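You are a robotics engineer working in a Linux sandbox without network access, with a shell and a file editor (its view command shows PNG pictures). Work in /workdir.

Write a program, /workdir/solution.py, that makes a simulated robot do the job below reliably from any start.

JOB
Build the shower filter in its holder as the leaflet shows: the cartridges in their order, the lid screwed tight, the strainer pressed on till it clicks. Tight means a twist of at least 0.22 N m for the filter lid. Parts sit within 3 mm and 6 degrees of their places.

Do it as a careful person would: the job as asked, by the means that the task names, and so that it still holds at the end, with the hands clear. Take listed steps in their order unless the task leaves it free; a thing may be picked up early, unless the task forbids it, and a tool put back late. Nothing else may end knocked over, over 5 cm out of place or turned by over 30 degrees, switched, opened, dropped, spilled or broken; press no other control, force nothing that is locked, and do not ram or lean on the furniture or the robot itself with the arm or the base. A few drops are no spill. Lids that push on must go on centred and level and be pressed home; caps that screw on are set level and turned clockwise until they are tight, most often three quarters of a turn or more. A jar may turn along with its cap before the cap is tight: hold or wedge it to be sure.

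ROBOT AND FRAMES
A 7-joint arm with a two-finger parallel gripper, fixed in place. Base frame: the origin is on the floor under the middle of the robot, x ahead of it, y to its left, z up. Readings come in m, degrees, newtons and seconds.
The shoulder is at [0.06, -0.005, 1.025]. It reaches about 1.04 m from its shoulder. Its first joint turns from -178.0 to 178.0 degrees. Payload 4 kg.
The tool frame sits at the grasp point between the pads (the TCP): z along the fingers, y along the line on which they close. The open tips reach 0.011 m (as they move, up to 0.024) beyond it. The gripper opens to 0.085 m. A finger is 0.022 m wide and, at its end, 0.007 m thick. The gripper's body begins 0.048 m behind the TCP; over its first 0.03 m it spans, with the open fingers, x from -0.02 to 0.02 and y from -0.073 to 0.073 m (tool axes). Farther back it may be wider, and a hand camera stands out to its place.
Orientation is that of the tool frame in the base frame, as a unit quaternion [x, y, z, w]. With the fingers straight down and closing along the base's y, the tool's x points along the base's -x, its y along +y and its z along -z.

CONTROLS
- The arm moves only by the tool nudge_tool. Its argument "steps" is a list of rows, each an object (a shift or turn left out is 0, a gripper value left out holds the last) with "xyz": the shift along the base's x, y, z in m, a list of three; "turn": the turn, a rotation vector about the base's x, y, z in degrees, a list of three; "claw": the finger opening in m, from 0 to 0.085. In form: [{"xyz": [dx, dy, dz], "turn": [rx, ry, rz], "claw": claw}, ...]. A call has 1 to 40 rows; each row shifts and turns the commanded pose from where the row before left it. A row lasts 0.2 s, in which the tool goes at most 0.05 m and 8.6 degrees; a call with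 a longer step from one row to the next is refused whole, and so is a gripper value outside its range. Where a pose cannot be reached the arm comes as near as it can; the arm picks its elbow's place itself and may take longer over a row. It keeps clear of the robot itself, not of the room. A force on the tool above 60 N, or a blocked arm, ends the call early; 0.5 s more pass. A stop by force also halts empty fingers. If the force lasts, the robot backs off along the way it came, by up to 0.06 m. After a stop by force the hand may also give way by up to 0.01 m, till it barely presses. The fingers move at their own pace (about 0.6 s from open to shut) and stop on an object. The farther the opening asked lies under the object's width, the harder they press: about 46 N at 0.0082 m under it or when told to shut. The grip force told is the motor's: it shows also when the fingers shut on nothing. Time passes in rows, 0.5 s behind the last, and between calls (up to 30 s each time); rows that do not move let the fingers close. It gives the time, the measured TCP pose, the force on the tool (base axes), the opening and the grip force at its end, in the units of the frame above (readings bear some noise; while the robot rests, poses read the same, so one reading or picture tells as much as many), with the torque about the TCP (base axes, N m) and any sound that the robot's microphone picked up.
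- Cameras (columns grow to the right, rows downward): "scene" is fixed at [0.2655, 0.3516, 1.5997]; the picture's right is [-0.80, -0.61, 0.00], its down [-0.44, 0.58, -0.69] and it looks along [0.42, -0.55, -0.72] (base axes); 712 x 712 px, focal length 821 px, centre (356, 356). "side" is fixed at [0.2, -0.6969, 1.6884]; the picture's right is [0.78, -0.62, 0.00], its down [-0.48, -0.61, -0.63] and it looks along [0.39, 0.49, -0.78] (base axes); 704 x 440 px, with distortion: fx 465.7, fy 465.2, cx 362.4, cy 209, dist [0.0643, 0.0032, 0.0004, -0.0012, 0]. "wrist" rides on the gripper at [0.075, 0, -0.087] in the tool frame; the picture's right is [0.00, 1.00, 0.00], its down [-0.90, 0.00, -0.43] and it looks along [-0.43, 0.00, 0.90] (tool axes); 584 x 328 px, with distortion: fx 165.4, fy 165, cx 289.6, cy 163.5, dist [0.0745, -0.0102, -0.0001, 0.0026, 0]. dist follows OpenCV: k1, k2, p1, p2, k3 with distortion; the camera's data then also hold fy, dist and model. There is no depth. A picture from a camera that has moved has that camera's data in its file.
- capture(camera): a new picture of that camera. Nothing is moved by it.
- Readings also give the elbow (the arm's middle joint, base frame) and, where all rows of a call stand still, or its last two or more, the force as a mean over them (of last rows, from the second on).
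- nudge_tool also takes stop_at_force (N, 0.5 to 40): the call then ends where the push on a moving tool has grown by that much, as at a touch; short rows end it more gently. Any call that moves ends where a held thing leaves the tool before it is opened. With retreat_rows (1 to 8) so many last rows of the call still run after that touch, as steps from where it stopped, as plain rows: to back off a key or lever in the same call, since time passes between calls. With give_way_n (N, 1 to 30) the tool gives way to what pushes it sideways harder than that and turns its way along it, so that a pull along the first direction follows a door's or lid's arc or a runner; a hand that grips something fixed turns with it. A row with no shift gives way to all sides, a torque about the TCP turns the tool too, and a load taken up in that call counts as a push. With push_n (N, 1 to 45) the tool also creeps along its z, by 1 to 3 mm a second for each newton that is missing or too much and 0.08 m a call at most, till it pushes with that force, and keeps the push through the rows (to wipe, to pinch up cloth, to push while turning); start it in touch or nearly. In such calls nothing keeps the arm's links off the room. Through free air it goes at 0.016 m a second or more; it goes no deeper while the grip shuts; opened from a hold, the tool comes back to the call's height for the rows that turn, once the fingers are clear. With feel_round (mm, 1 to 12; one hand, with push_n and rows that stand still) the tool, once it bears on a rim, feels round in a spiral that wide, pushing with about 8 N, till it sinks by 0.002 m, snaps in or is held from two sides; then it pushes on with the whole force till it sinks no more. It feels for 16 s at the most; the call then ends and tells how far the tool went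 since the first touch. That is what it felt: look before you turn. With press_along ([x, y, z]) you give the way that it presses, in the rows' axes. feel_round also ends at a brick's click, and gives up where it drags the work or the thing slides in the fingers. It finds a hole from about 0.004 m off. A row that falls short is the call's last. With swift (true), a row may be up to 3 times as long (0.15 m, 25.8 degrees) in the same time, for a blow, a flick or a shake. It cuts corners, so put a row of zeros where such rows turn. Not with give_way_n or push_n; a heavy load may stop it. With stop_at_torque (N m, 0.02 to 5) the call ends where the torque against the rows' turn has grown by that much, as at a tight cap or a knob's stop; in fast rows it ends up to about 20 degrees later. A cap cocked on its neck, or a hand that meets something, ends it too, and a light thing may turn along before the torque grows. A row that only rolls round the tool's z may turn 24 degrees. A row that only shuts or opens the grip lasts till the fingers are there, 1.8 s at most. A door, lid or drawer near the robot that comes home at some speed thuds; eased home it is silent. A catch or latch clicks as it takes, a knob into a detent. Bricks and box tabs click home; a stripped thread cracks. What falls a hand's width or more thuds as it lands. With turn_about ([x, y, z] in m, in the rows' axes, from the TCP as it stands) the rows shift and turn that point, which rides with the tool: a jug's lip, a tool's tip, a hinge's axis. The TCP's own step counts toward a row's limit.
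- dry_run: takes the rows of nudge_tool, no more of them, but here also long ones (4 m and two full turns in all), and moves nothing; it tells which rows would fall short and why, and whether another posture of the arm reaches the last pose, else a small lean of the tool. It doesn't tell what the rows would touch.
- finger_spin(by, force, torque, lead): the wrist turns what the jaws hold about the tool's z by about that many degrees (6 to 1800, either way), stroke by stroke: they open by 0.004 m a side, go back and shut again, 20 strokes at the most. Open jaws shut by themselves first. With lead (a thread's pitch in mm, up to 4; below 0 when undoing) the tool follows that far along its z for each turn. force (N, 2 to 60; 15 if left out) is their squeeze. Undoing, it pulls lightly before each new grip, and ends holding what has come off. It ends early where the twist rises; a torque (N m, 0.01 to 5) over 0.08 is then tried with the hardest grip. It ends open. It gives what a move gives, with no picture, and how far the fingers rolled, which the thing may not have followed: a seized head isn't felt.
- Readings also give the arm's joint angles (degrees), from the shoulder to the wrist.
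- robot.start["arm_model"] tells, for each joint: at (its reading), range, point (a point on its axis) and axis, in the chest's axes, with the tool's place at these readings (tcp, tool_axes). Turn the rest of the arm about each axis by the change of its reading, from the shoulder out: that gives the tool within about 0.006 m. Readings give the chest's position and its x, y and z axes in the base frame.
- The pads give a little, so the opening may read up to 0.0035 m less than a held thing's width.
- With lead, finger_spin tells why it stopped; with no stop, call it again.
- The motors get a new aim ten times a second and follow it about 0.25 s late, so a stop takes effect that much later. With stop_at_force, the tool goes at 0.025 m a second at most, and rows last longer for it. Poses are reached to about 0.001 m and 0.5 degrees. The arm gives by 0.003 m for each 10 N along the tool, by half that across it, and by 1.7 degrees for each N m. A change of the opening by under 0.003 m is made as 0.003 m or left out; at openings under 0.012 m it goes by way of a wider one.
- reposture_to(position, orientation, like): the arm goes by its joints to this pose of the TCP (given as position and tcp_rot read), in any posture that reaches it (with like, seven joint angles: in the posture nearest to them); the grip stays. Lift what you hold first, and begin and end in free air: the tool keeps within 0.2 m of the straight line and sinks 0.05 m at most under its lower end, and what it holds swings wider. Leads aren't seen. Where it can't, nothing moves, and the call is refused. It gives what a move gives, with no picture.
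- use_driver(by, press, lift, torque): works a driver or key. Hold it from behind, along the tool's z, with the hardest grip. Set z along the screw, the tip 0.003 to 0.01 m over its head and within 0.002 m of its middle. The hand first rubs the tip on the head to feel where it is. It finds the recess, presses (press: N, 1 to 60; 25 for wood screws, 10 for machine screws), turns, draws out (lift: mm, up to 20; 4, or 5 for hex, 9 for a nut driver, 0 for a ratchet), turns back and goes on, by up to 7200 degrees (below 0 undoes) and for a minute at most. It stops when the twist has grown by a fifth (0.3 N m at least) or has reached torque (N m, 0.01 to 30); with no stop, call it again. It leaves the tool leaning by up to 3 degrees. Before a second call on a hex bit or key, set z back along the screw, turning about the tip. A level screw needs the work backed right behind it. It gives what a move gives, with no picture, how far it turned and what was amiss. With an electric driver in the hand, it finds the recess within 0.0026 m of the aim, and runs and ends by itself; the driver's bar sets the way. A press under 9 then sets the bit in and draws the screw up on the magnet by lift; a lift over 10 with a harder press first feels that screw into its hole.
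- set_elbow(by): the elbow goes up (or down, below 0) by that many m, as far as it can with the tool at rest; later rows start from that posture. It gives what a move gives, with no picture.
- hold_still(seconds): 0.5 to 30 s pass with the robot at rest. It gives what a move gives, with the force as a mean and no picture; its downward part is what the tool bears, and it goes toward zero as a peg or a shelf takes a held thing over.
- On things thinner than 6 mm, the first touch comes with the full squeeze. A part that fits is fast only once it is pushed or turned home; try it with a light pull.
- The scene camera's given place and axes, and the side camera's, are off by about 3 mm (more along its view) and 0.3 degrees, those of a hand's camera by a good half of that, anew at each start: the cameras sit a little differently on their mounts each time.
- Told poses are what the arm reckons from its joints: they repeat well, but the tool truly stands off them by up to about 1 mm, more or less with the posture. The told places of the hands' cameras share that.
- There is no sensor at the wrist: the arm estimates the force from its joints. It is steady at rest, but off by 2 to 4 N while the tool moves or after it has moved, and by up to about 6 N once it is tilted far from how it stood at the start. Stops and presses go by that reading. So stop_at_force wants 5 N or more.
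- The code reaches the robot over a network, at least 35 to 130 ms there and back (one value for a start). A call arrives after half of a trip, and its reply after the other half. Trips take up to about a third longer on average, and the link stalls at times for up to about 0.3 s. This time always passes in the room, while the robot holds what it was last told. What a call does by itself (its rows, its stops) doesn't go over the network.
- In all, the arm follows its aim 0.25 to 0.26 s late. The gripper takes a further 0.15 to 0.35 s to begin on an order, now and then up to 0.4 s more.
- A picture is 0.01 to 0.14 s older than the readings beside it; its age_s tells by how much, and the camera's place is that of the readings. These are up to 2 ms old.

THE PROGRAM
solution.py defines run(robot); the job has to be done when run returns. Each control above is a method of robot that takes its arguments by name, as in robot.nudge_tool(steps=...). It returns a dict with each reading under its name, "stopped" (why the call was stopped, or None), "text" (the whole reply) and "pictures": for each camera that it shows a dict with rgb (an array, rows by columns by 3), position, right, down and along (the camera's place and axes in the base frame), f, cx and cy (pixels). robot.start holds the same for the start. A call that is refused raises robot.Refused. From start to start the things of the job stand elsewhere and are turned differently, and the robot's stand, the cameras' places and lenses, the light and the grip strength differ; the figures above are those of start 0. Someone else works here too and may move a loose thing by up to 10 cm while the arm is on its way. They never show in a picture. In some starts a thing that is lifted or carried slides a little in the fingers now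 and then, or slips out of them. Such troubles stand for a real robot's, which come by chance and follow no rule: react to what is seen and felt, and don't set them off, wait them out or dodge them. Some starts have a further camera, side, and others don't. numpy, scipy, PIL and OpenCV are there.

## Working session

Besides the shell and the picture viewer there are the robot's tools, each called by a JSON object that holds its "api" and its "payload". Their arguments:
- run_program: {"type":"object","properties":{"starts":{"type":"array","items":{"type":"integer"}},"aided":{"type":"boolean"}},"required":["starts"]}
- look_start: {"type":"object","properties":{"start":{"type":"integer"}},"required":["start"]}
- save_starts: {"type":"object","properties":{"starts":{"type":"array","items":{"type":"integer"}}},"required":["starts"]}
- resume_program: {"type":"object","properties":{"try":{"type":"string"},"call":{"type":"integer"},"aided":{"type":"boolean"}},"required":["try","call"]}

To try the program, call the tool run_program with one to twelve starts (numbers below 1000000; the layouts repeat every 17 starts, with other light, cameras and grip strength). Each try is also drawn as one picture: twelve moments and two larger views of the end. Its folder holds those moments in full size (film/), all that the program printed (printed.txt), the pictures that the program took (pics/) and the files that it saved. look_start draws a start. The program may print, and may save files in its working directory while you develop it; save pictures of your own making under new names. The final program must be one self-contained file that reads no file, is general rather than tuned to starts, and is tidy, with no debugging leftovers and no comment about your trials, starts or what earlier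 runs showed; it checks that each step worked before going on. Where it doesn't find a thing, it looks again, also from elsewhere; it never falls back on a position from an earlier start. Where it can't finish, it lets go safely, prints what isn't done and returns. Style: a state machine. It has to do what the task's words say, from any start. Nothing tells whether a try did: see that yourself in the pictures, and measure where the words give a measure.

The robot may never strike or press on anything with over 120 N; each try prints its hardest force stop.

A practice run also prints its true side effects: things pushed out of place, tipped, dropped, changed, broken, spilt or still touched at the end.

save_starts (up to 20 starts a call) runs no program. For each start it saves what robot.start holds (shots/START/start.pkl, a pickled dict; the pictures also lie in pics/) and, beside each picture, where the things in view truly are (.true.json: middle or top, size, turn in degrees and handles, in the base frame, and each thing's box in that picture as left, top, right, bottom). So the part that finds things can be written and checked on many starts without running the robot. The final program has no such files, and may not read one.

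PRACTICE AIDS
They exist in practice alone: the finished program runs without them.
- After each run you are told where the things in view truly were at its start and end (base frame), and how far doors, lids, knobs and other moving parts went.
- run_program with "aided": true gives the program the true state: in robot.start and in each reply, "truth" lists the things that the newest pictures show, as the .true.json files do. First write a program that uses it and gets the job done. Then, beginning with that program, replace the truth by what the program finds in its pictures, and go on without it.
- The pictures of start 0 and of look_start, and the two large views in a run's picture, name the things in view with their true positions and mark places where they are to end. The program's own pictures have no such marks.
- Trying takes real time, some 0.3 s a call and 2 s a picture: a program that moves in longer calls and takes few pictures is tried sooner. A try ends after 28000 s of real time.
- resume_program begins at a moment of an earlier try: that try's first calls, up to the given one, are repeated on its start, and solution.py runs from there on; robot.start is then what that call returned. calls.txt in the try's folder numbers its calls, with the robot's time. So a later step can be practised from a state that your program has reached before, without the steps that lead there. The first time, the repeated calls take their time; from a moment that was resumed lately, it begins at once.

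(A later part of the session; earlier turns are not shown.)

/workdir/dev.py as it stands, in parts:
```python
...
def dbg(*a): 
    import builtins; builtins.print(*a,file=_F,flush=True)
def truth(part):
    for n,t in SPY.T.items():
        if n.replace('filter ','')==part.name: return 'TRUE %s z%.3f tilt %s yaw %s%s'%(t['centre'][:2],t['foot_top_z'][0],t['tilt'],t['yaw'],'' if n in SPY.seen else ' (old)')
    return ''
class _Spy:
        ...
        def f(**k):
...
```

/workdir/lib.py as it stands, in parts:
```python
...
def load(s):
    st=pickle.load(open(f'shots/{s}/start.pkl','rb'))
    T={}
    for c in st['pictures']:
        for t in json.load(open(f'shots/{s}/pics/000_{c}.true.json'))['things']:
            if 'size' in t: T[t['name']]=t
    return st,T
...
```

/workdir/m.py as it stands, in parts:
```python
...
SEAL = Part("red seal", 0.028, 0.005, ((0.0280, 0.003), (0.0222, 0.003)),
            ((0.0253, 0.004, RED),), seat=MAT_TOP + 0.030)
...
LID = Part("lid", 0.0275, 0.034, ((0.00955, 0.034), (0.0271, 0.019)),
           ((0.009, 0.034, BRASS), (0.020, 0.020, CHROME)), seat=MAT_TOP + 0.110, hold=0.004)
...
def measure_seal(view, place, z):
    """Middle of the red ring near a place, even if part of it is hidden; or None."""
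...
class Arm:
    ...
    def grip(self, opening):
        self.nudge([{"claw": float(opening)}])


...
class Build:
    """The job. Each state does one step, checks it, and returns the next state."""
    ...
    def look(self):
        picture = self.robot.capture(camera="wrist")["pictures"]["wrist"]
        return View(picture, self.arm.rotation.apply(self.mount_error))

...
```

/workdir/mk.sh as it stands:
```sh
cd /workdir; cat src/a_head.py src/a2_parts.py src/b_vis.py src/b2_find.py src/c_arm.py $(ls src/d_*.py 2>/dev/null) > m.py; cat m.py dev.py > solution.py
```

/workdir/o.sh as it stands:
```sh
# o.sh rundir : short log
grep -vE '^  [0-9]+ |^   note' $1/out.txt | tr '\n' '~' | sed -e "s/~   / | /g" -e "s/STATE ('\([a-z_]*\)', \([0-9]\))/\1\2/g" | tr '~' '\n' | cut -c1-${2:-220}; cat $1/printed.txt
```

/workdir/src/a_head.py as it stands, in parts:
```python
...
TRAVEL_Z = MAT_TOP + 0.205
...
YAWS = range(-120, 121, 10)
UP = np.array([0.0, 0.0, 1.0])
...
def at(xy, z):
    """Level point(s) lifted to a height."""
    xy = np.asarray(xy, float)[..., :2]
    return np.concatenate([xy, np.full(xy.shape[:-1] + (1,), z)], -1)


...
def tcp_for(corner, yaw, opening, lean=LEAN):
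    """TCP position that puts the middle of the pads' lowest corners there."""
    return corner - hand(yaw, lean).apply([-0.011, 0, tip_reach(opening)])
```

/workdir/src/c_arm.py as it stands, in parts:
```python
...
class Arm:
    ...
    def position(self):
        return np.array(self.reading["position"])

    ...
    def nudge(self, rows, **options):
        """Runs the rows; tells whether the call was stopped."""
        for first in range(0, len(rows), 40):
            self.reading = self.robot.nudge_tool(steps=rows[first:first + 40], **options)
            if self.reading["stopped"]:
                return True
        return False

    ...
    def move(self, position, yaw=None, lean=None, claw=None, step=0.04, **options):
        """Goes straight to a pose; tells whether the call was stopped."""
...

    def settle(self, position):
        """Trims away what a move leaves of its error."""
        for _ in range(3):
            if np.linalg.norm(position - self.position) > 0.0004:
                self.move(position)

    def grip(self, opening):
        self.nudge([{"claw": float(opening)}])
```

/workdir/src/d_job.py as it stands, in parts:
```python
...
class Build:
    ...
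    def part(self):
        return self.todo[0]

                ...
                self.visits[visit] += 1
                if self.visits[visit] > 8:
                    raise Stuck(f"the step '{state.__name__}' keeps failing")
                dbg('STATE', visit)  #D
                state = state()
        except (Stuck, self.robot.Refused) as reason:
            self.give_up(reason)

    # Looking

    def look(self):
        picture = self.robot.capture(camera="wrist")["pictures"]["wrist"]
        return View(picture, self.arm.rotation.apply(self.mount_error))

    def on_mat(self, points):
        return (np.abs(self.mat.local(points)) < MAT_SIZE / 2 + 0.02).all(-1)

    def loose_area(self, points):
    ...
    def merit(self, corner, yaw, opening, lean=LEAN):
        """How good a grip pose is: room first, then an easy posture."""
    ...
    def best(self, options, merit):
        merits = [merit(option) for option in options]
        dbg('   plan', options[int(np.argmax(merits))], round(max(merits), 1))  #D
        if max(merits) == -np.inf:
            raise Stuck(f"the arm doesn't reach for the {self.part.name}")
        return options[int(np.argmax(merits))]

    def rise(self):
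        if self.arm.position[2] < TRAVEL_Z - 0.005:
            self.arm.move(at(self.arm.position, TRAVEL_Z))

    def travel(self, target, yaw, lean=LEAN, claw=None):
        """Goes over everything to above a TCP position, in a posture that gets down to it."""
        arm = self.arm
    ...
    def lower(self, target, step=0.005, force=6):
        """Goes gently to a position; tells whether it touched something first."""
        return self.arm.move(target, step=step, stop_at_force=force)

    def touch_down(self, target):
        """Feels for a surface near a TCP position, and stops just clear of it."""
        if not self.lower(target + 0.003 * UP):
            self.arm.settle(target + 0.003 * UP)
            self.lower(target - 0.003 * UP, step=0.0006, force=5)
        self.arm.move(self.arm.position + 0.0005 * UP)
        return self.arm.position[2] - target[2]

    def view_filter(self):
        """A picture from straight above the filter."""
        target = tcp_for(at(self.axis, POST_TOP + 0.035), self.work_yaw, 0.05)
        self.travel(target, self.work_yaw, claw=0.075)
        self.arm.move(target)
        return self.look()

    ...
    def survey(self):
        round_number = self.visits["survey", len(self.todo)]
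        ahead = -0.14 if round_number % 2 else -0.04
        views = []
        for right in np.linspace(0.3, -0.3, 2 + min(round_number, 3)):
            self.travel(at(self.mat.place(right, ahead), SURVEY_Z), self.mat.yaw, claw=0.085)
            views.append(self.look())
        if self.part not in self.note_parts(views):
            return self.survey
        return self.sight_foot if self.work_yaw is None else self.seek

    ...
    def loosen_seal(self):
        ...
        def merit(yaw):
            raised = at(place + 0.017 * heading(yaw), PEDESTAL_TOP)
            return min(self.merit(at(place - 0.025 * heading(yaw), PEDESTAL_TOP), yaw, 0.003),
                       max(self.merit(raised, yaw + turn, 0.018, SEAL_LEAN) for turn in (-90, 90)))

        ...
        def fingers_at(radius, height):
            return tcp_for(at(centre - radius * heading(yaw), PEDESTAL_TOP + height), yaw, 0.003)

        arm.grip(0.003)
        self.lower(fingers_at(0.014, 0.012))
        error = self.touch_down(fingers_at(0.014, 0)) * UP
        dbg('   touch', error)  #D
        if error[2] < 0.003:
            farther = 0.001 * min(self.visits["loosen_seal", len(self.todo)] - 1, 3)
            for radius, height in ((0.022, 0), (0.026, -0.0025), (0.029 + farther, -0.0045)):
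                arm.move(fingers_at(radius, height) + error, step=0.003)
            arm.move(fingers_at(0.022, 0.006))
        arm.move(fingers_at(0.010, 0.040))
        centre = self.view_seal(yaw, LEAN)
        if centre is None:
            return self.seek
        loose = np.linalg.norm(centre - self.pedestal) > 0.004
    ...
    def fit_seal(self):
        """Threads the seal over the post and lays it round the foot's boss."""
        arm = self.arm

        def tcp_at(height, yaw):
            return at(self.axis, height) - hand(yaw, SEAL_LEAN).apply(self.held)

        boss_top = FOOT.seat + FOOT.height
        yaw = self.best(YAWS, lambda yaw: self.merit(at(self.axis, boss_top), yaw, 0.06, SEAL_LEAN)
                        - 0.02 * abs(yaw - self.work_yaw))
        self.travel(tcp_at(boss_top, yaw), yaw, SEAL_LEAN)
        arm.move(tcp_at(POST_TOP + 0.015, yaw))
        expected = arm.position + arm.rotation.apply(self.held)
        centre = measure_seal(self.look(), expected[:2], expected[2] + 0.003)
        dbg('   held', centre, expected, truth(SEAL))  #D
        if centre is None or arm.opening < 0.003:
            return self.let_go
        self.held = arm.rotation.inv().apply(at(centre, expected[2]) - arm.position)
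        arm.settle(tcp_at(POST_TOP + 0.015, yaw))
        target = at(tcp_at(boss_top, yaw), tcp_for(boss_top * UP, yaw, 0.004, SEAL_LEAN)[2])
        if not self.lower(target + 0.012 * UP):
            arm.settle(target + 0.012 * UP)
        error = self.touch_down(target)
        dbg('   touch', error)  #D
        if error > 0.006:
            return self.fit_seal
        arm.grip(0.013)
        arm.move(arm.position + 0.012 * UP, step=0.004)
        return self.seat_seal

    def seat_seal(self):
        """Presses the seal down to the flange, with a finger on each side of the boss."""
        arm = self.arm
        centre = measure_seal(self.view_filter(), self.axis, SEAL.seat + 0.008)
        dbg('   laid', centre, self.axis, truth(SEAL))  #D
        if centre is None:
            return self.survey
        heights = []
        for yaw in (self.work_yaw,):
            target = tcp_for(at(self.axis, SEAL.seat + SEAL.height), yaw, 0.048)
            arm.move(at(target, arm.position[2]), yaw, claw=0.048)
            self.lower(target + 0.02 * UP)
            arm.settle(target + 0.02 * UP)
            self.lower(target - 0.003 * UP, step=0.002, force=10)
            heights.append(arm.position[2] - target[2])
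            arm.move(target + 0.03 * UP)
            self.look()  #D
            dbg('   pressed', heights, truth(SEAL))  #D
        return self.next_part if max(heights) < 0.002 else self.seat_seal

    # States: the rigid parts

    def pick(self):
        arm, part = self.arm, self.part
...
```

```bash
cd /workdir && cat > ed.py <<'E'
def sub(f,a,b):
    s=open('src/'+f).read(); assert s.count(a)==1,(s.count(a),a); open('src/'+f,'w').write(s.replace(a,b))
def method(f,name,new):
    import re
    s=open('src/'+f).read(); m=re.search(r'^( *)def %s\('%name,s,re.M); ind=len(m.group(1))
    e=re.compile(r'\n+(?= {0,%d}\S)|\n*\Z'%ind).search(s,s.index('\n',m.end()))
    open('src/'+f,'w').write(s[:m.start()]+new.strip('\n')+s[e.start():])
E
python - <<'E'
from ed import *
method('c_arm.py','settle','''
    def settle(self, position):
        """Trims away the last error; by a small hop, as the arm ignores tiny steps."""
        for _ in range(3):
            error = position - self.position
            if np.linalg.norm(error) > 0.0004:
                self.nudge([{"xyz": (error + 0.0015 * UP).tolist()}, {"xyz": [0, 0, -0.0015]}])

    def press(self, force, **options):
        """Presses straight down and eases off again; returns the reading under load."""
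        self.nudge([{}] * 10, push_n=force, press_along=[0, 0, -1], **options)
        loaded = self.reading
        self.nudge([{}] * 6, push_n=3, press_along=[0, 0, -1])
        return loaded
''')
method('d_job.py','rise','''
    def rise(self):
        for _ in range(3):
            if self.arm.position[2] < TRAVEL_Z - 0.005:
                self.arm.move(at(self.arm.position, TRAVEL_Z))
''')
method('d_job.py','seat_seal','''
    def seat_seal(self):
        """Presses the seal down to the flange, with a finger on each side of the boss."""
        arm = self.arm
        centre = measure_seal(self.view_filter(), self.axis, SEAL.seat + 0.008)
        dbg('   laid', centre, self.axis, truth(SEAL))  #D
        if centre is None:
            return self.survey
        swing = (0, -50, 50)[self.repeats("seat_seal") % 3]
        yaw = self.best(YAWS, lambda yaw: self.merit(at(self.axis, SEAL.seat), yaw, 0.046)
                        - 0.3 * abs(yaw - self.work_yaw - swing))
        target = tcp_for(at(self.axis, SEAL.seat + SEAL.height), yaw, 0.046)
        arm.move(at(target, arm.position[2]), yaw, claw=0.046)
        if not self.lower(target + 0.016 * UP):
            arm.settle(target + 0.016 * UP)
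            self.lower(target - 0.003 * UP, step=0.003)
        for force in (22, 36):
            proud = arm.press(force)["position"][2] - target[2]
            dbg('   pressed', force, round(proud, 4))  #D
            if proud < 0.001:
                return self.next_part
        return self.seat_seal
''')
sub('d_job.py','''    # Looking
''','''    def repeats(self, state):
        """How often a state has run before for the present part."""
        return self.visits[state, len(self.todo)] - 1

    # Looking
''')
sub('d_job.py','min(self.visits["loosen_seal", len(self.todo)] - 1, 3)','min(self.repeats("loosen_seal"), 3)')
sub('d_job.py','''        round_number = self.visits["survey", len(self.todo)]
        ahead = -0.14 if round_number % 2 else -0.04
''','''        again = self.repeats("survey")
        ahead = -0.04 if again % 2 else -0.14
''')
sub('d_job.py','2 + min(round_number, 3)','3 + min(again, 2)')
sub('d_job.py','''        self.arm.move(self.arm.position + 0.0005 * UP)
        return self.arm.position[2] - target[2]''','''        touch = self.arm.position
        self.arm.move(touch + 0.008 * UP)
        self.arm.move(touch + 0.002 * UP, step=0.002)
        self.arm.move(at(target, touch[2] + 0.0005))
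        return touch[2] - target[2]''')
E
sed -i "s/^_F=open/np.set_printoptions(precision=4,suppress=True)\n&/" dev.py; grep touch_down runs/018_start18/out.txt | sed -e 's/M \[.*J//' | cut -c1-190 | head -12; sh mk.sh
```

```text
  36 loosen_seal/touch_down/lower/move t 46.2 [0.6762, 0.0368, 0.8487] F [1.9, 1.5, -1.4]  [20, 48, 2, 80, 42, 52, -106] 
  37 loosen_seal/touch_down/lower/move t 48.7 [0.6762, 0.0361, 0.8454] F [-0.2, 0.4, 1.8]  [21, 49, 2, 80, 42, 51, -107] 
  38 loosen_seal/touch_down/move t 49.5 [0.6764, 0.0364, 0.8453] F [0.3, 1.0, 2.0]  [21, 49, 2, 80, 42, 52, -107] 
  62 pick_seal/touch_down/lower/move t 74.2 [0.6821, 0.0011, 0.8472] F [1.6, 1.1, -0.4]  [-29, 45, -27, 108, 45, -10, -9] 
  63 pick_seal/touch_down/settle/move t 74.9 [0.6837, 0.0007, 0.8471] F [1.5, 0.6, -0.1]  [-28, 44, -25, 109, 44, -11, -8] 
  64 pick_seal/touch_down/settle/move t 75.7 [0.6835, 0.0018, 0.8481] F [1.2, 1.6, 0.1]  [-28, 44, -26, 109, 45, -11, -9] 
  65 pick_seal/touch_down/settle/move t 76.4 [0.6827, 0.0013, 0.8472] F [1.1, 1.9, 0.7]  [-29, 45, -27, 108, 46, -10, -9] 
  66 pick_seal/touch_down/lower/move t 79.2 [0.6824, 0.0012, 0.8443] F [1.4, 2.0, 1.3]  [-28, 45, -25, 109, 45, -12, -8] stopped in row 10: the force on the tool changed by as much as was as
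  67 pick_seal/touch_down/move t 79.9 [0.6823, 0.0011, 0.8442] F [1.6, 2.6, 0.2]  [-28, 45, -25, 109, 44, -12, -8] 
  81 fit_seal/touch_down/lower/move t 96.7 [0.6357, -0.1527, 0.8777] F [1.1, 3.1, 0.1]  [-71, 64, -69, 100, 48, 24, 23] 
  82 fit_seal/touch_down/settle/move t 97.4 [0.6359, -0.153, 0.8778] F [1.8, 3.2, 0.2]  [-71, 65, -70, 99, 48, 24, 24] 
  83 fit_seal/touch_down/settle/move t 98.2 [0.6358, -0.1532, 0.8769] F [1.4, 2.6, 0.0]  [-71, 65, -70, 100, 48, 24, 24] 
```

{"api": "run_program", "payload": {"starts": [18], "aided": true}}

```text
start 18: the program ran to its end; ended at 533 s after 301 calls; force stops 0; side effects: none; picture: runs/021_start18/film.png
truly, at the start (base frame, m): red seal middle [0.686, 0.02, 0.819], turned -96.0 degrees; white filter cartridge middle [0.569, -0.192, 0.818], turned -14.0 degrees; black filter cartridge middle [0.579, 0.064, 0.818], turned -27.0 degrees; orange filter cartridge middle [0.517, -0.102, 0.818], turned 168.0 degrees; clear sleeve middle [0.699, 0.162, 0.844], turned 22.0 degrees; filter lid middle [0.613, -0.416, 0.825], turned 163.0 degrees; blue strainer middle [0.546, -0.272, 0.816], turned 94.0 degrees; filter foot middle [0.631, -0.126, 0.868], turned -96.0 degrees; filter work board middle [0.616, -0.124, 0.812], turned -96.0 degrees
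truly, at the end (base frame, m): red seal middle [0.632, -0.126, 0.841], turned -102.0 degrees; white filter cartridge middle [0.631, -0.125, 0.859], turned -26.0 degrees; black filter cartridge middle [0.631, -0.126, 0.879], turned 40.0 degrees; orange filter cartridge middle [0.631, -0.126, 0.899], turned 155.0 degrees; clear sleeve middle [0.631, -0.125, 0.88], turned 70.0 degrees; filter lid middle [0.631, -0.126, 0.931], turned -6.0 degrees; blue strainer middle [0.631, -0.126, 0.943], turned 108.0 degrees; filter foot middle [0.631, -0.126, 0.868], turned -98.0 degrees; filter work board middle [0.616, -0.124, 0.812], turned -96.0 degrees; filter leaflet middle [0.834, -0.146, 0.933], turned -96.0 degrees
truly, parts that move: dabber dish slides from 0 (shut) to 4 (open) mm: -0 at the start, -0 to -0 on the way, -0 at the end; nail care drawer slides from 0 (shut) to 425 (open) mm: 0 at the start, 0 to 0 on the way, 0 at the end; wax warmer dial turns from 0 (shut) to 140 (open) degrees: 0 at the start, 0 to 0 on the way, 0 at the end; roller set lid turns from 0 (shut) to 92 (open) degrees: -0 at the start, -0 to -0 on the way, -0 at the end; sanitizer start button slides from 0 (shut) to 2 (open) mm: -0 at the start, -0 to -0 on the way, -0 at the end; makeup drawer slides from 0 (shut) to 425 (open) mm: 0 at the start, 0 to 0 on the way, 0 at the end
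The shower filter is built.
```

```bash
cd /workdir && R=$(ls -d runs/* | tail -1); sh o.sh $R 400; grep -E "screw_lid|TEXT|press" $R/out.txt | grep -v dry_run | cut -c1-900
```

```text
find_workplace7
calibrate7 | mount [[-0.2, -0.6, 0.3], [0.1, -0.8, 0.4], [0.0, -0.9, 0.9]] Mat(centre=array([ 0.6182, -0.1201]), yaw=-5.66168212890625) 0.43516293 [ 0.6317 -0.1243]
survey7
sight_foot7 | plan 30 16.6 | foot 0.68358016 [ 0.6312 -0.1244  0.8085]
seek7
loosen_seal7 | plan -60 14.5 | seal [0.686  0.0196] None TRUE [0.686, 0.02] z0.817 tilt 0 yaw -96.0 | touch [-0.     -0.     -0.0003] | seal [0.683  0.0275] [0.686  0.0196] TRUE [0.682, 0.028] z0.805 tilt 17 yaw -97.0
pick_seal7 | plan (-1, 35.842922994755554, 15) 11.2 | seal [0.6822 0.0288] [0.686  0.0196] TRUE [0.682, 0.028] z0.805 tilt 17 yaw -97.0 | touch 7.766433799782924e-05
fit_seal7 | plan 30 16.6 | held [ 0.6295 -0.1244] [ 0.6307 -0.1253  0.9427] TRUE [0.629, -0.127] z0.943 tilt 3 yaw -98.0 | touch -0.00027444790239450345
seat_seal7 | laid [ 0.6308 -0.1243] [ 0.6312 -0.1244] TRUE [0.631, -0.126] z0.840 tilt 5 yaw -99.0 | plan 30 16.6 | pressed 22 -0.0009
next_part7
seek6
pick6 | plan 40 16.5 | close 0.72 [ 0.57   -0.1911  0.8076] TRUE [0.569, -0.192] z0.808 tilt 0 yaw -14.0
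carry6 | held 0.43 [ 0.631  -0.1243  0.9392] [-0.1 -0.3 -0.8] TRUE [0.631, -0.125] z0.940 tilt 0 yaw -24.0
fit6 | down [-0.4  0.4  0.3]
let_go6
check_seat6 | seat 0.47 [-0.6  0.7  2. ] post [-0.3 -0.2] TRUE [0.63, -0.125] z0.849 tilt 0 yaw -24.0
next_part6
seek5
pick5 | plan -40 16.7 | close 0.66 [0.5791 0.0639 0.8084] TRUE [0.579, 0.064] z0.808 tilt 0 yaw -27.0
carry5 | held 0.5 [ 0.6308 -0.1251  0.9408] [-0.1 -0.2  0.1] TRUE [0.63, -0.126] z0.940 tilt 0 yaw 43.0
fit5 | down [0.2 0.1 0.8]
let_go5
check_seat5 | seat 0.67 [-0.6  0.8  0.4] post [0.8 0.5] TRUE [0.631, -0.125] z0.869 tilt 0 yaw 43.0
next_part5
seek4
pick4 | plan 40 16.5 | close 0.76 [ 0.5173 -0.1005  0.8082] TRUE [0.517, -0.102] z0.808 tilt 0 yaw 168.0
carry4 | held 0.7 [ 0.6314 -0.1251  0.9405] [-0.  -0.2  0.5] TRUE [0.631, -0.126] z0.940 tilt 0 yaw 158.0
fit4 | down [-0.2  0.2  0.4]
let_go4
check_seat4 | seat 0.45 [-0.4  0.6  2.1] post [0.2 0.5] TRUE [0.631, -0.125] z0.889 tilt 0 yaw 158.0
next_part4
seek3
pick3 | plan -20 16.9 | close 0.7 [0.6996 0.1623 0.8079] TRUE [0.699, 0.162] z0.808 tilt 0 yaw 22.0
carry3 | held 0.51 [ 0.6314 -0.1239  0.9403] [-0.2 -0.2  0.1] TRUE [0.631, -0.125] z0.940 tilt 1 yaw 72.0
fit3 | down [-0.8 -0.2  0.6]
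let_go3
check_seat3 | seat 0.37 [-0.9  0.2  0.9] post [0.4 0.5] TRUE [0.63, -0.125] z0.843 tilt 0 yaw 72.0
next_part3
seek2
pick2 | plan 0 16.9 | close 0.55 [ 0.6136 -0.4157  0.8079] TRUE [0.613, -0.416] z0.808 tilt 0 yaw 163.0
carry2 | held 0.52 [ 0.631  -0.1263  0.9394] [ 0.3 -1.   0.3] TRUE [0.631, -0.127] z0.939 tilt 0 yaw -168.0
fit2 | down [ 0.4 -0.8 -0.3]
let_go2
check_seat2 | seat 0.54 [-0.1 -0.4 -0.1] post [1.4 2. ] TRUE [0.631, -0.126] z0.918 tilt 0 yaw -168.0
screw_lid2 | lid 0.5623755 [ 0.1 -0.5  6. ] |  TEXT t: 382.9 | position: [0.6309, -0.1252, 0.9415] | tcp_rot: [0.024, 1.0, -0.001, 0.003] | force: [2.8, 1.6, -1.8] | mean force: [2.87, 1.85, -1.75] | ft_torque: [-0.22, 0.46, -0.09] | gripper_width: 0.0679 | gripper_force: 0.0 | joint angles: [3.1, 44.0, 32.9, 65.1, -22.8, 76.5, -155.5] | elbow: [0.3551, 0.0099, 1.3249] | chest position: [-0.0, -0.
next_part2
seek1
pick1 | plan 10 16.8 | close 0.74 [ 0.5474 -0.2711  0.8095] TRUE [0.546, -0.272] z0.808 tilt 0 yaw 94.0
carry1 | held 0.68 [ 0.6318 -0.1244  0.9639] [-0.2  0.6  0.2] TRUE [0.632, -0.126] z0.964 tilt 1 yaw 113.0
fit1 | down [ 0.2 -0.1  2.1]
press_strainer1
let_go1
check_seat1 | seat 0.8 [0.1 0.1 2.3] post [-1.2 -0.8] TRUE [0.631, -0.126] z0.934 tilt 0 yaw 108.0
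next_part1
finish0
The shower filter is built.
  100 seat_seal/press t 128.8 [0.6297, -0.1262, 0.8666] F [-0.9, 0.9, 20.7] M [0.26, 0.34, 0.28] w 0.0473 4.8 J [-62, 56, -61, 99, 43, 26, 20] 
  101 seat_seal/press t 130.6 [0.6293, -0.1263, 0.8671] F [4.7, 1.2, 3.1] M [0.03, 0.21, 0.21] w 0.0465 0.9 J [-62, 56, -61, 99, 42, 27, 20] 
   pressed 22 -0.0009
STATE ('screw_lid', 2)
  237 screw_lid/travel/rise/move t 311.1 [0.6288, -0.126, 1.013] F [1.8, 2.3, 1.5] M [-0.38, 0.33, -0.07] w 0.0752 0.0 J [-67, 61, -94, 88, 57, 60, 7] 
  239 screw_lid/travel/move t 313.3 [0.6314, -0.1243, 1.0128] F [1.7, 2.0, -0.9] M [-0.24, 0.24, -0.01] w 0.07 0.0 J [-35, 53, -68, 52, 48, 96, -25] 
  240 screw_lid/lower/move t 315.4 [0.6309, -0.1249, 0.9746] F [2.0, 1.0, 0.3] M [-0.12, 0.33, 0.04] w 0.07 0.1 J [-36, 55, -68, 58, 50, 92, -28] 
  241 screw_lid/look PIC 34 wrist
  242 screw_lid/lower/move t 317.2 [0.6315, -0.1239, 0.9453] F [1.8, 0.2, -0.4] M [-0.01, 0.28, 0.09] w 0.07 0.0 J [-37, 57, -67, 62, 50, 88, -29] 
  243 screw_lid/settle t 318.2 [0.6317, -0.1246, 0.9457] F [2.0, 0.3, -0.4] M [-0.04, 0.31, 0.05] w 0.07 0.0 J [-37, 57, -67, 61, 50, 88, -29] 
  244 screw_lid/settle t 319.1 [0.6303, -0.1237, 0.9446] F [1.4, 0.3, -0.9] M [-0.01, 0.21, 0.08] w 0.07 0.1 J [-37, 57, -67, 62, 50, 88, -29] 
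  245 screw_lid/settle t 320.0 [0.6317, -0.1246, 0.9444] F [1.8, 1.0, -1.2] M [-0.16, 0.23, 0.06] w 0.07 0.0 J [-37, 57, -68, 62, 51, 88, -29] 
  246 screw_lid t 382.9 [0.6309, -0.1252, 0.9415] F [2.8, 1.6, -1.8] M [-0.22, 0.46, -0.09] w 0.0679 0.0 J [3, 44, 32, 65, -22, 76, -155]  fingers rolled=890.0 strokes=6
    TEXT t: 382.9 | position: [0.6309, -0.1252, 0.9415] | tcp_rot: [0.024, 1.0, -0.001, 0.003] | force: [2.8, 1.6, -1.8] | mean force: [2.87, 1.85, -1.75] | ft_torque: [-0.22, 0.46, -0.09] | gripper_width: 0.0679 | gripper_force: 0.0 | joint angles: [3.1, 44.0, 32.9, 65.1, -22.8, 76.5, -155.5] | elbow: [0.3551, 0.0099, 1.3249] | chest position: [-0.0, -0.0001, 1.0248] | chest axes: [[1.0, 0.0, 0.0], [0.0, 1.0, 0.0], [0.0, 0.0, 1.0]] | fingers rolled: 890.0 | strokes: 6
  247 screw_lid/grip t 384.1 [0.6309, -0.1251, 0.9416] F [2.5, 2.2, -1.8] M [-0.28, 0.43, -0.11] w 0.0539 41.4 J [3, 44, 32, 65, -22, 76, -155] 
  248 screw_lid t 385.2 [0.6309, -0.1251, 0.9416] F [2.5, 2.1, -1.6] M [-0.24, 0.41, -0.11] w 0.0539 40.9 J [3, 44, 32, 65, -22, 76, -155] 
  249 screw_lid t 393.1 [0.631, -0.1252, 0.9415] F [0.4, 1.9, 0.0] M [-0.35, 0.19, 0.08] w 0.0539 41.1 J [7, 46, 44, 65, -30, 79, -175] 
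  250 screw_lid t 394.3 [0.631, -0.1252, 0.9415] F [0.8, 1.9, 0.0] M [-0.32, 0.21, 0.09] w 0.0539 40.7 J [7, 46, 44, 65, -30, 79, -175] 
  251 screw_lid/grip t 395.8 [0.631, -0.1251, 0.9415] F [1.0, 1.5, -0.3] M [-0.25, 0.21, 0.08] w 0.0703 0.0 J [7, 46, 44, 65, -30, 79, -175] 
  252 screw_lid t 396.8 [0.6305, -0.1255, 1.0017] F [2.7, -0.2, -0.7] M [-0.04, 0.39, 0.05] w 0.07 0.1 J [8, 45, 50, 57, -33, 89, -175] 
  253 screw_lid/view_filter/travel/rise/move t 405.4 [0.6082, -0.1311, 0.9966] F [2.6, 1.9, 1.0] M [-0.38, 0.43, -0.02] w 0.0703 0.0 J [18, 70, 115, 69, -81, 116, -175] 
  254 screw_lid/view_filter/travel/rise/move t 414.1 [0.5674, -0.1434, 0.9872] F [0.6, 2.6, -0.1] M [-0.34, 0.1, -0.12] w 0.0703 0.1 J [20, 74, 121, 84, -82, 117, -175] 
  255 screw_lid/view_filter/travel/rise/move t 422.8 [0.5232, -0.1579, 0.9789] F [0.3, 1.5, -0.8] M [-0.25, 0.02, -0.16] w 0.0703 0.1 J [21, 77, 127, 98, -81, 117, -175] 
  256 screw_lid/view_filter/travel/rise/move t 431.5 [0.4789, -0.1731, 0.9727] F [1.9, 1.0, 0.1] M [-0.11, 0.32, -0.11] w 0.0703 0.1 J [20, 78, 131, 108, -78, 116, -175] 
  257 screw_lid/view_filter/travel/rise/move t 433.1 [0.4739, -0.174, 0.9714] F [1.7, 0.8, -0.4] M [-0.11, 0.16, -0.05] w 0.0703 0.1 J [20, 79, 132, 109, -78, 117, -175] 
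  258 screw_lid/view_filter/travel/rise/move t 441.6 [0.4289, -0.1868, 0.9705] F [2.2, 1.9, -1.5] M [-0.34, 0.17, -0.16] w 0.0703 0.0 J [17, 77, 133, 117, -74, 117, -175] 
  259 screw_lid/view_filter/travel/rise/move t 450.1 [0.3829, -0.1975, 0.969] F [1.0, 0.4, -0.6] M [-0.03, 0.15, -0.12] w 0.0703 0.1 J [13, 75, 136, 124, -69, 117, -175] 
  260 screw_lid/view_filter/travel/rise/move t 455.9 [0.354, -0.2021, 0.9669] F [0.4, 1.0, -1.2] M [-0.21, 0.09, -0.06] w 0.0703 0.0 J [11, 74, 138, 128, -65, 116, -175] 
  261 screw_lid/view_filter/travel/rise/move t 464.4 [0.3072, -0.2052, 0.9651] F [1.3, 3.1, -0.3] M [-0.35, 0.15, -0.27] w 0.0703 0.0 J [5, 71, 142, 132, -58, 116, -175] 
  262 screw_lid/view_filter/travel/rise/move t 472.1 [0.2664, -0.2041, 0.9621] F [1.7, 2.2, 0.0] M [-0.44, 0.2, -0.19] w 0.0703 0.1 J [-1, 70, 146, 136, -51, 117, -175] 
  264 screw_lid/view_filter/travel/move t 472.9 [0.2664, -0.2041, 0.9622] F [1.8, 2.2, -0.3] M [-0.45, 0.2, -0.18] w 0.0703 0.1 J [-1, 70, 146, 136, -51, 117, -175]  out of reach, approached as far as the arm can=row 1 (row 1: joint 6, 7 at its end (1 is at the shoulder); short by 0.005 m and 1.0 degrees)
  265 screw_lid/view_filter/travel/move t 476.2 [0.2476, -0.2022, 0.9786] F [3.7, 3.4, 0.5] M [-0.58, 0.52, -0.26] w 0.0703 0.1 J [-3, 67, 148, 135, -47, 117, -175] 
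  266 screw_lid/view_filter/travel/reposture t 489.6 [0.4791, -0.1083, 1.1384] F [1.0, 1.4, 0.2] M [-0.25, 0.07, -0.01] w 0.0703 0.0 J [-26, 2, 10, 97, -34, 69, 76] 
  267 screw_lid/view_filter/travel/move t 491.9 [0.6281, -0.1262, 1.0126] F [2.0, 2.5, -0.5] M [-0.43, 0.17, 0.0] w 0.0752 0.0 J [-23, 25, 6, 90, -42, 52, 82] 
  268 screw_lid/view_filter/move t 493.4 [0.6291, -0.126, 0.9872] F [2.5, 1.6, -2.0] M [-0.22, 0.05, 0.16] w 0.0752 0.0 J [-24, 27, 5, 92, -44, 49, 84] 
  269 screw_lid/view_filter/look PIC 35 wrist
STATE ('press_strainer', 1)
  290 press_strainer t 522.2 [0.6263, -0.1284, 0.9647] F [-3.0, 3.3, 19.5] M [-0.21, 0.11, 0.03] w 0.0276 50.3 J [-32, 29, -6, 94, -40, 42, 84] 
  291 press_strainer t 524.3 [0.6269, -0.1281, 0.9605] F [-4.2, 4.2, 31.2] M [-0.03, 0.16, 0.17] w 0.0273 47.4 J [-33, 29, -7, 95, -41, 41, 86]  heard=snap
```

```bash
cd /workdir && cat > x.py <<'E'
def run(robot):
    B=Build(robot); arm=B.arm; tot=0
    arm.nudge([{'turn':[0,0,20]}]*8)
    for s in range(6):
        arm.grip(.046); arm.nudge([{}]*2); row=[arm.reading['ft_torque'][2]]; f=[arm.reading['force'][2]]
        for i in range(14):
            arm.nudge([{'turn':[0,0,-10],'xyz':[0,0,-.0015/36]}]*2); tot+=20; row.append(arm.reading['ft_torque'][2]); f.append(arm.reading['force'][2])
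            if row[-1]-row[0]>.55 or arm.reading.get('heard'): break
        B.look(); dbg('X',tot,row,'Fz',f[::4],arm.position[2],arm.reading['joint angles'][2::4],arm.reading.get('heard'),truth(LID),SPY.T['filter foot']['yaw'])
        arm.grip(.066); dbg('X open',arm.reading['ft_torque'][2])
        if len(row)<15: break
        arm.nudge([{'turn':[0,0,20]}]*14)
E
cat m.py x.py dev.py > solution.py
```

```text
(no output)
```

{"api": "resume_program", "payload": {"try": "021_start18", "call": 245, "aided": true}}

```text
start 18: the program ran to its end; ended at 449 s after 105 calls; force stops 0; side effects: none; picture: runs/022_start18/film.png
truly, at the start (base frame, m): red seal middle [0.686, 0.02, 0.819], turned -96.0 degrees; white filter cartridge middle [0.569, -0.192, 0.818], turned -14.0 degrees; black filter cartridge middle [0.579, 0.064, 0.818], turned -27.0 degrees; orange filter cartridge middle [0.517, -0.102, 0.818], turned 168.0 degrees; clear sleeve middle [0.699, 0.162, 0.844], turned 22.0 degrees; filter lid middle [0.613, -0.416, 0.825], turned 163.0 degrees; blue strainer middle [0.546, -0.272, 0.816], turned 94.0 degrees; filter foot middle [0.631, -0.126, 0.868], turned -96.0 degrees; filter work board middle [0.616, -0.124, 0.812], turned -96.0 degrees
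truly, at the end (base frame, m): red seal middle [0.632, -0.126, 0.841], turned -102.0 degrees; white filter cartridge middle [0.631, -0.125, 0.859], turned -26.0 degrees; black filter cartridge middle [0.631, -0.125, 0.879], turned 40.0 degrees; orange filter cartridge middle [0.632, -0.125, 0.899], turned 155.0 degrees; clear sleeve middle [0.631, -0.125, 0.88], turned 69.0 degrees; filter lid middle [0.631, -0.126, 0.929], turned 140.0 degrees; blue strainer middle [0.546, -0.272, 0.816], turned 94.0 degrees; filter foot middle [0.631, -0.126, 0.868], turned -98.0 degrees; filter work board middle [0.616, -0.124, 0.812], turned -96.0 degrees; filter leaflet middle [0.834, -0.146, 0.933], turned -96.0 degrees; nail care drawer middle [0.714, -0.234, 0.659], slid to 0.0 (shut 0.0, open 0.425); spare toothbrush head middle [0.808, 0.128, 0.838], turned -96.0 degrees; dabber dish middle [0.763, -0.425, 0.89], slid to -0.0 (shut 0.0, open 0.004); polish remover dabber middle [0.763, -0.425, 0.841], turned -96.0 degrees; wax warmer dial middle [0.912, -0.299, 0.841], turned to 0.0 degrees (shut 0.0, open 140.0); spare toothbrush head middle [0.811, 0.158, 0.838], turned -96.0 degrees
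truly, parts that move: dabber dish slides from 0 (shut) to 4 (open) mm: -0 at the start, -0 to -0 on the way, -0 at the end; nail care drawer slides from 0 (shut) to 425 (open) mm: 0 at the start, 0 to 0 on the way, 0 at the end; wax warmer dial turns from 0 (shut) to 140 (open) degrees: 0 at the start, 0 to 0 on the way, 0 at the end; roller set lid turns from 0 (shut) to 92 (open) degrees: -0 at the start, -0 to -0 on the way, -0 at the end; sanitizer start button slides from 0 (shut) to 2 (open) mm: -0 at the start, -0 to -0 on the way, -0 at the end; makeup drawer slides from 0 (shut) to 425 (open) mm: 0 at the start, 0 to 0 on the way, 0 at the end
```

```bash
cd /workdir && grep -vE "^  [0-9]" $(ls -d runs/* | tail -1)/out.txt
```

```text
X 280 [-0.05, -0.15, -0.13, -0.04, 0.04, 0.01, 0.17, 0.07, 0.07, 0.04, 0.09, 0.11, 0.04, 0.04, 0.06] Fz [-0.5, -0.6, -1.6, -1.5] 0.9438 [-47.4, -140.6] None TRUE [0.631, -0.125] z0.917 tilt 0 yaw -88.0 -99.0
X open 0.02
X 560 [0.01, -0.01, 0.06, 0.06, -0.06, -0.05, 0.01, -0.14, -0.05, 0.04, -0.04, -0.11, -0.06, 0.0, 0.01] Fz [1.7, -0.6, -0.4, -2.5] 0.9443 [-49.8, -141.5] None TRUE [0.632, -0.125] z0.916 tilt 1 yaw -10.0 -98.0
X open -0.01
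X 840 [-0.14, -0.01, 0.0, 0.0, 0.01, -0.07, 0.07, 0.01, -0.07, -0.02, -0.11, -0.02, -0.05, 0.03, -0.04] Fz [0.3, 1.5, -2.0, 0.7] 0.9438 [-53.4, -143.0] None TRUE [0.631, -0.126] z0.915 tilt 0 yaw 69.0 -99.0
X open -0.13
X 1120 [0.03, 0.03, 0.06, -0.03, -0.06, -0.08, -0.05, 0.0, 0.07, -0.03, -0.01, 0.02, 0.05, 0.08, 0.0] Fz [-0.6, -0.5, -0.9, -2.2] 0.9439 [-47.2, -140.8] None TRUE [0.632, -0.125] z0.914 tilt 1 yaw 149.0 -98.0
X open -0.02
X 1400 [-0.09, -0.1, -0.16, 0.04, 0.03, -0.02, -0.07, -0.07, 0.05, 0.05, -0.01, 0.01, 0.01, 0.01, -0.06] Fz [-0.9, -1.2, -2.9, -1.9] 0.9441 [-49.4, -141.6] None TRUE [0.632, -0.125] z0.913 tilt 1 yaw -131.0 -98.0
X open 0.03
X 1500 [0.01, 0.05, 0.12, 0.22, 0.44, 0.69] Fz [0.4, 1.4] 0.9451 [-81.5, 26.8] None TRUE [0.632, -0.125] z0.912 tilt 1 yaw 139.0 -99.0
X open 0.06
```

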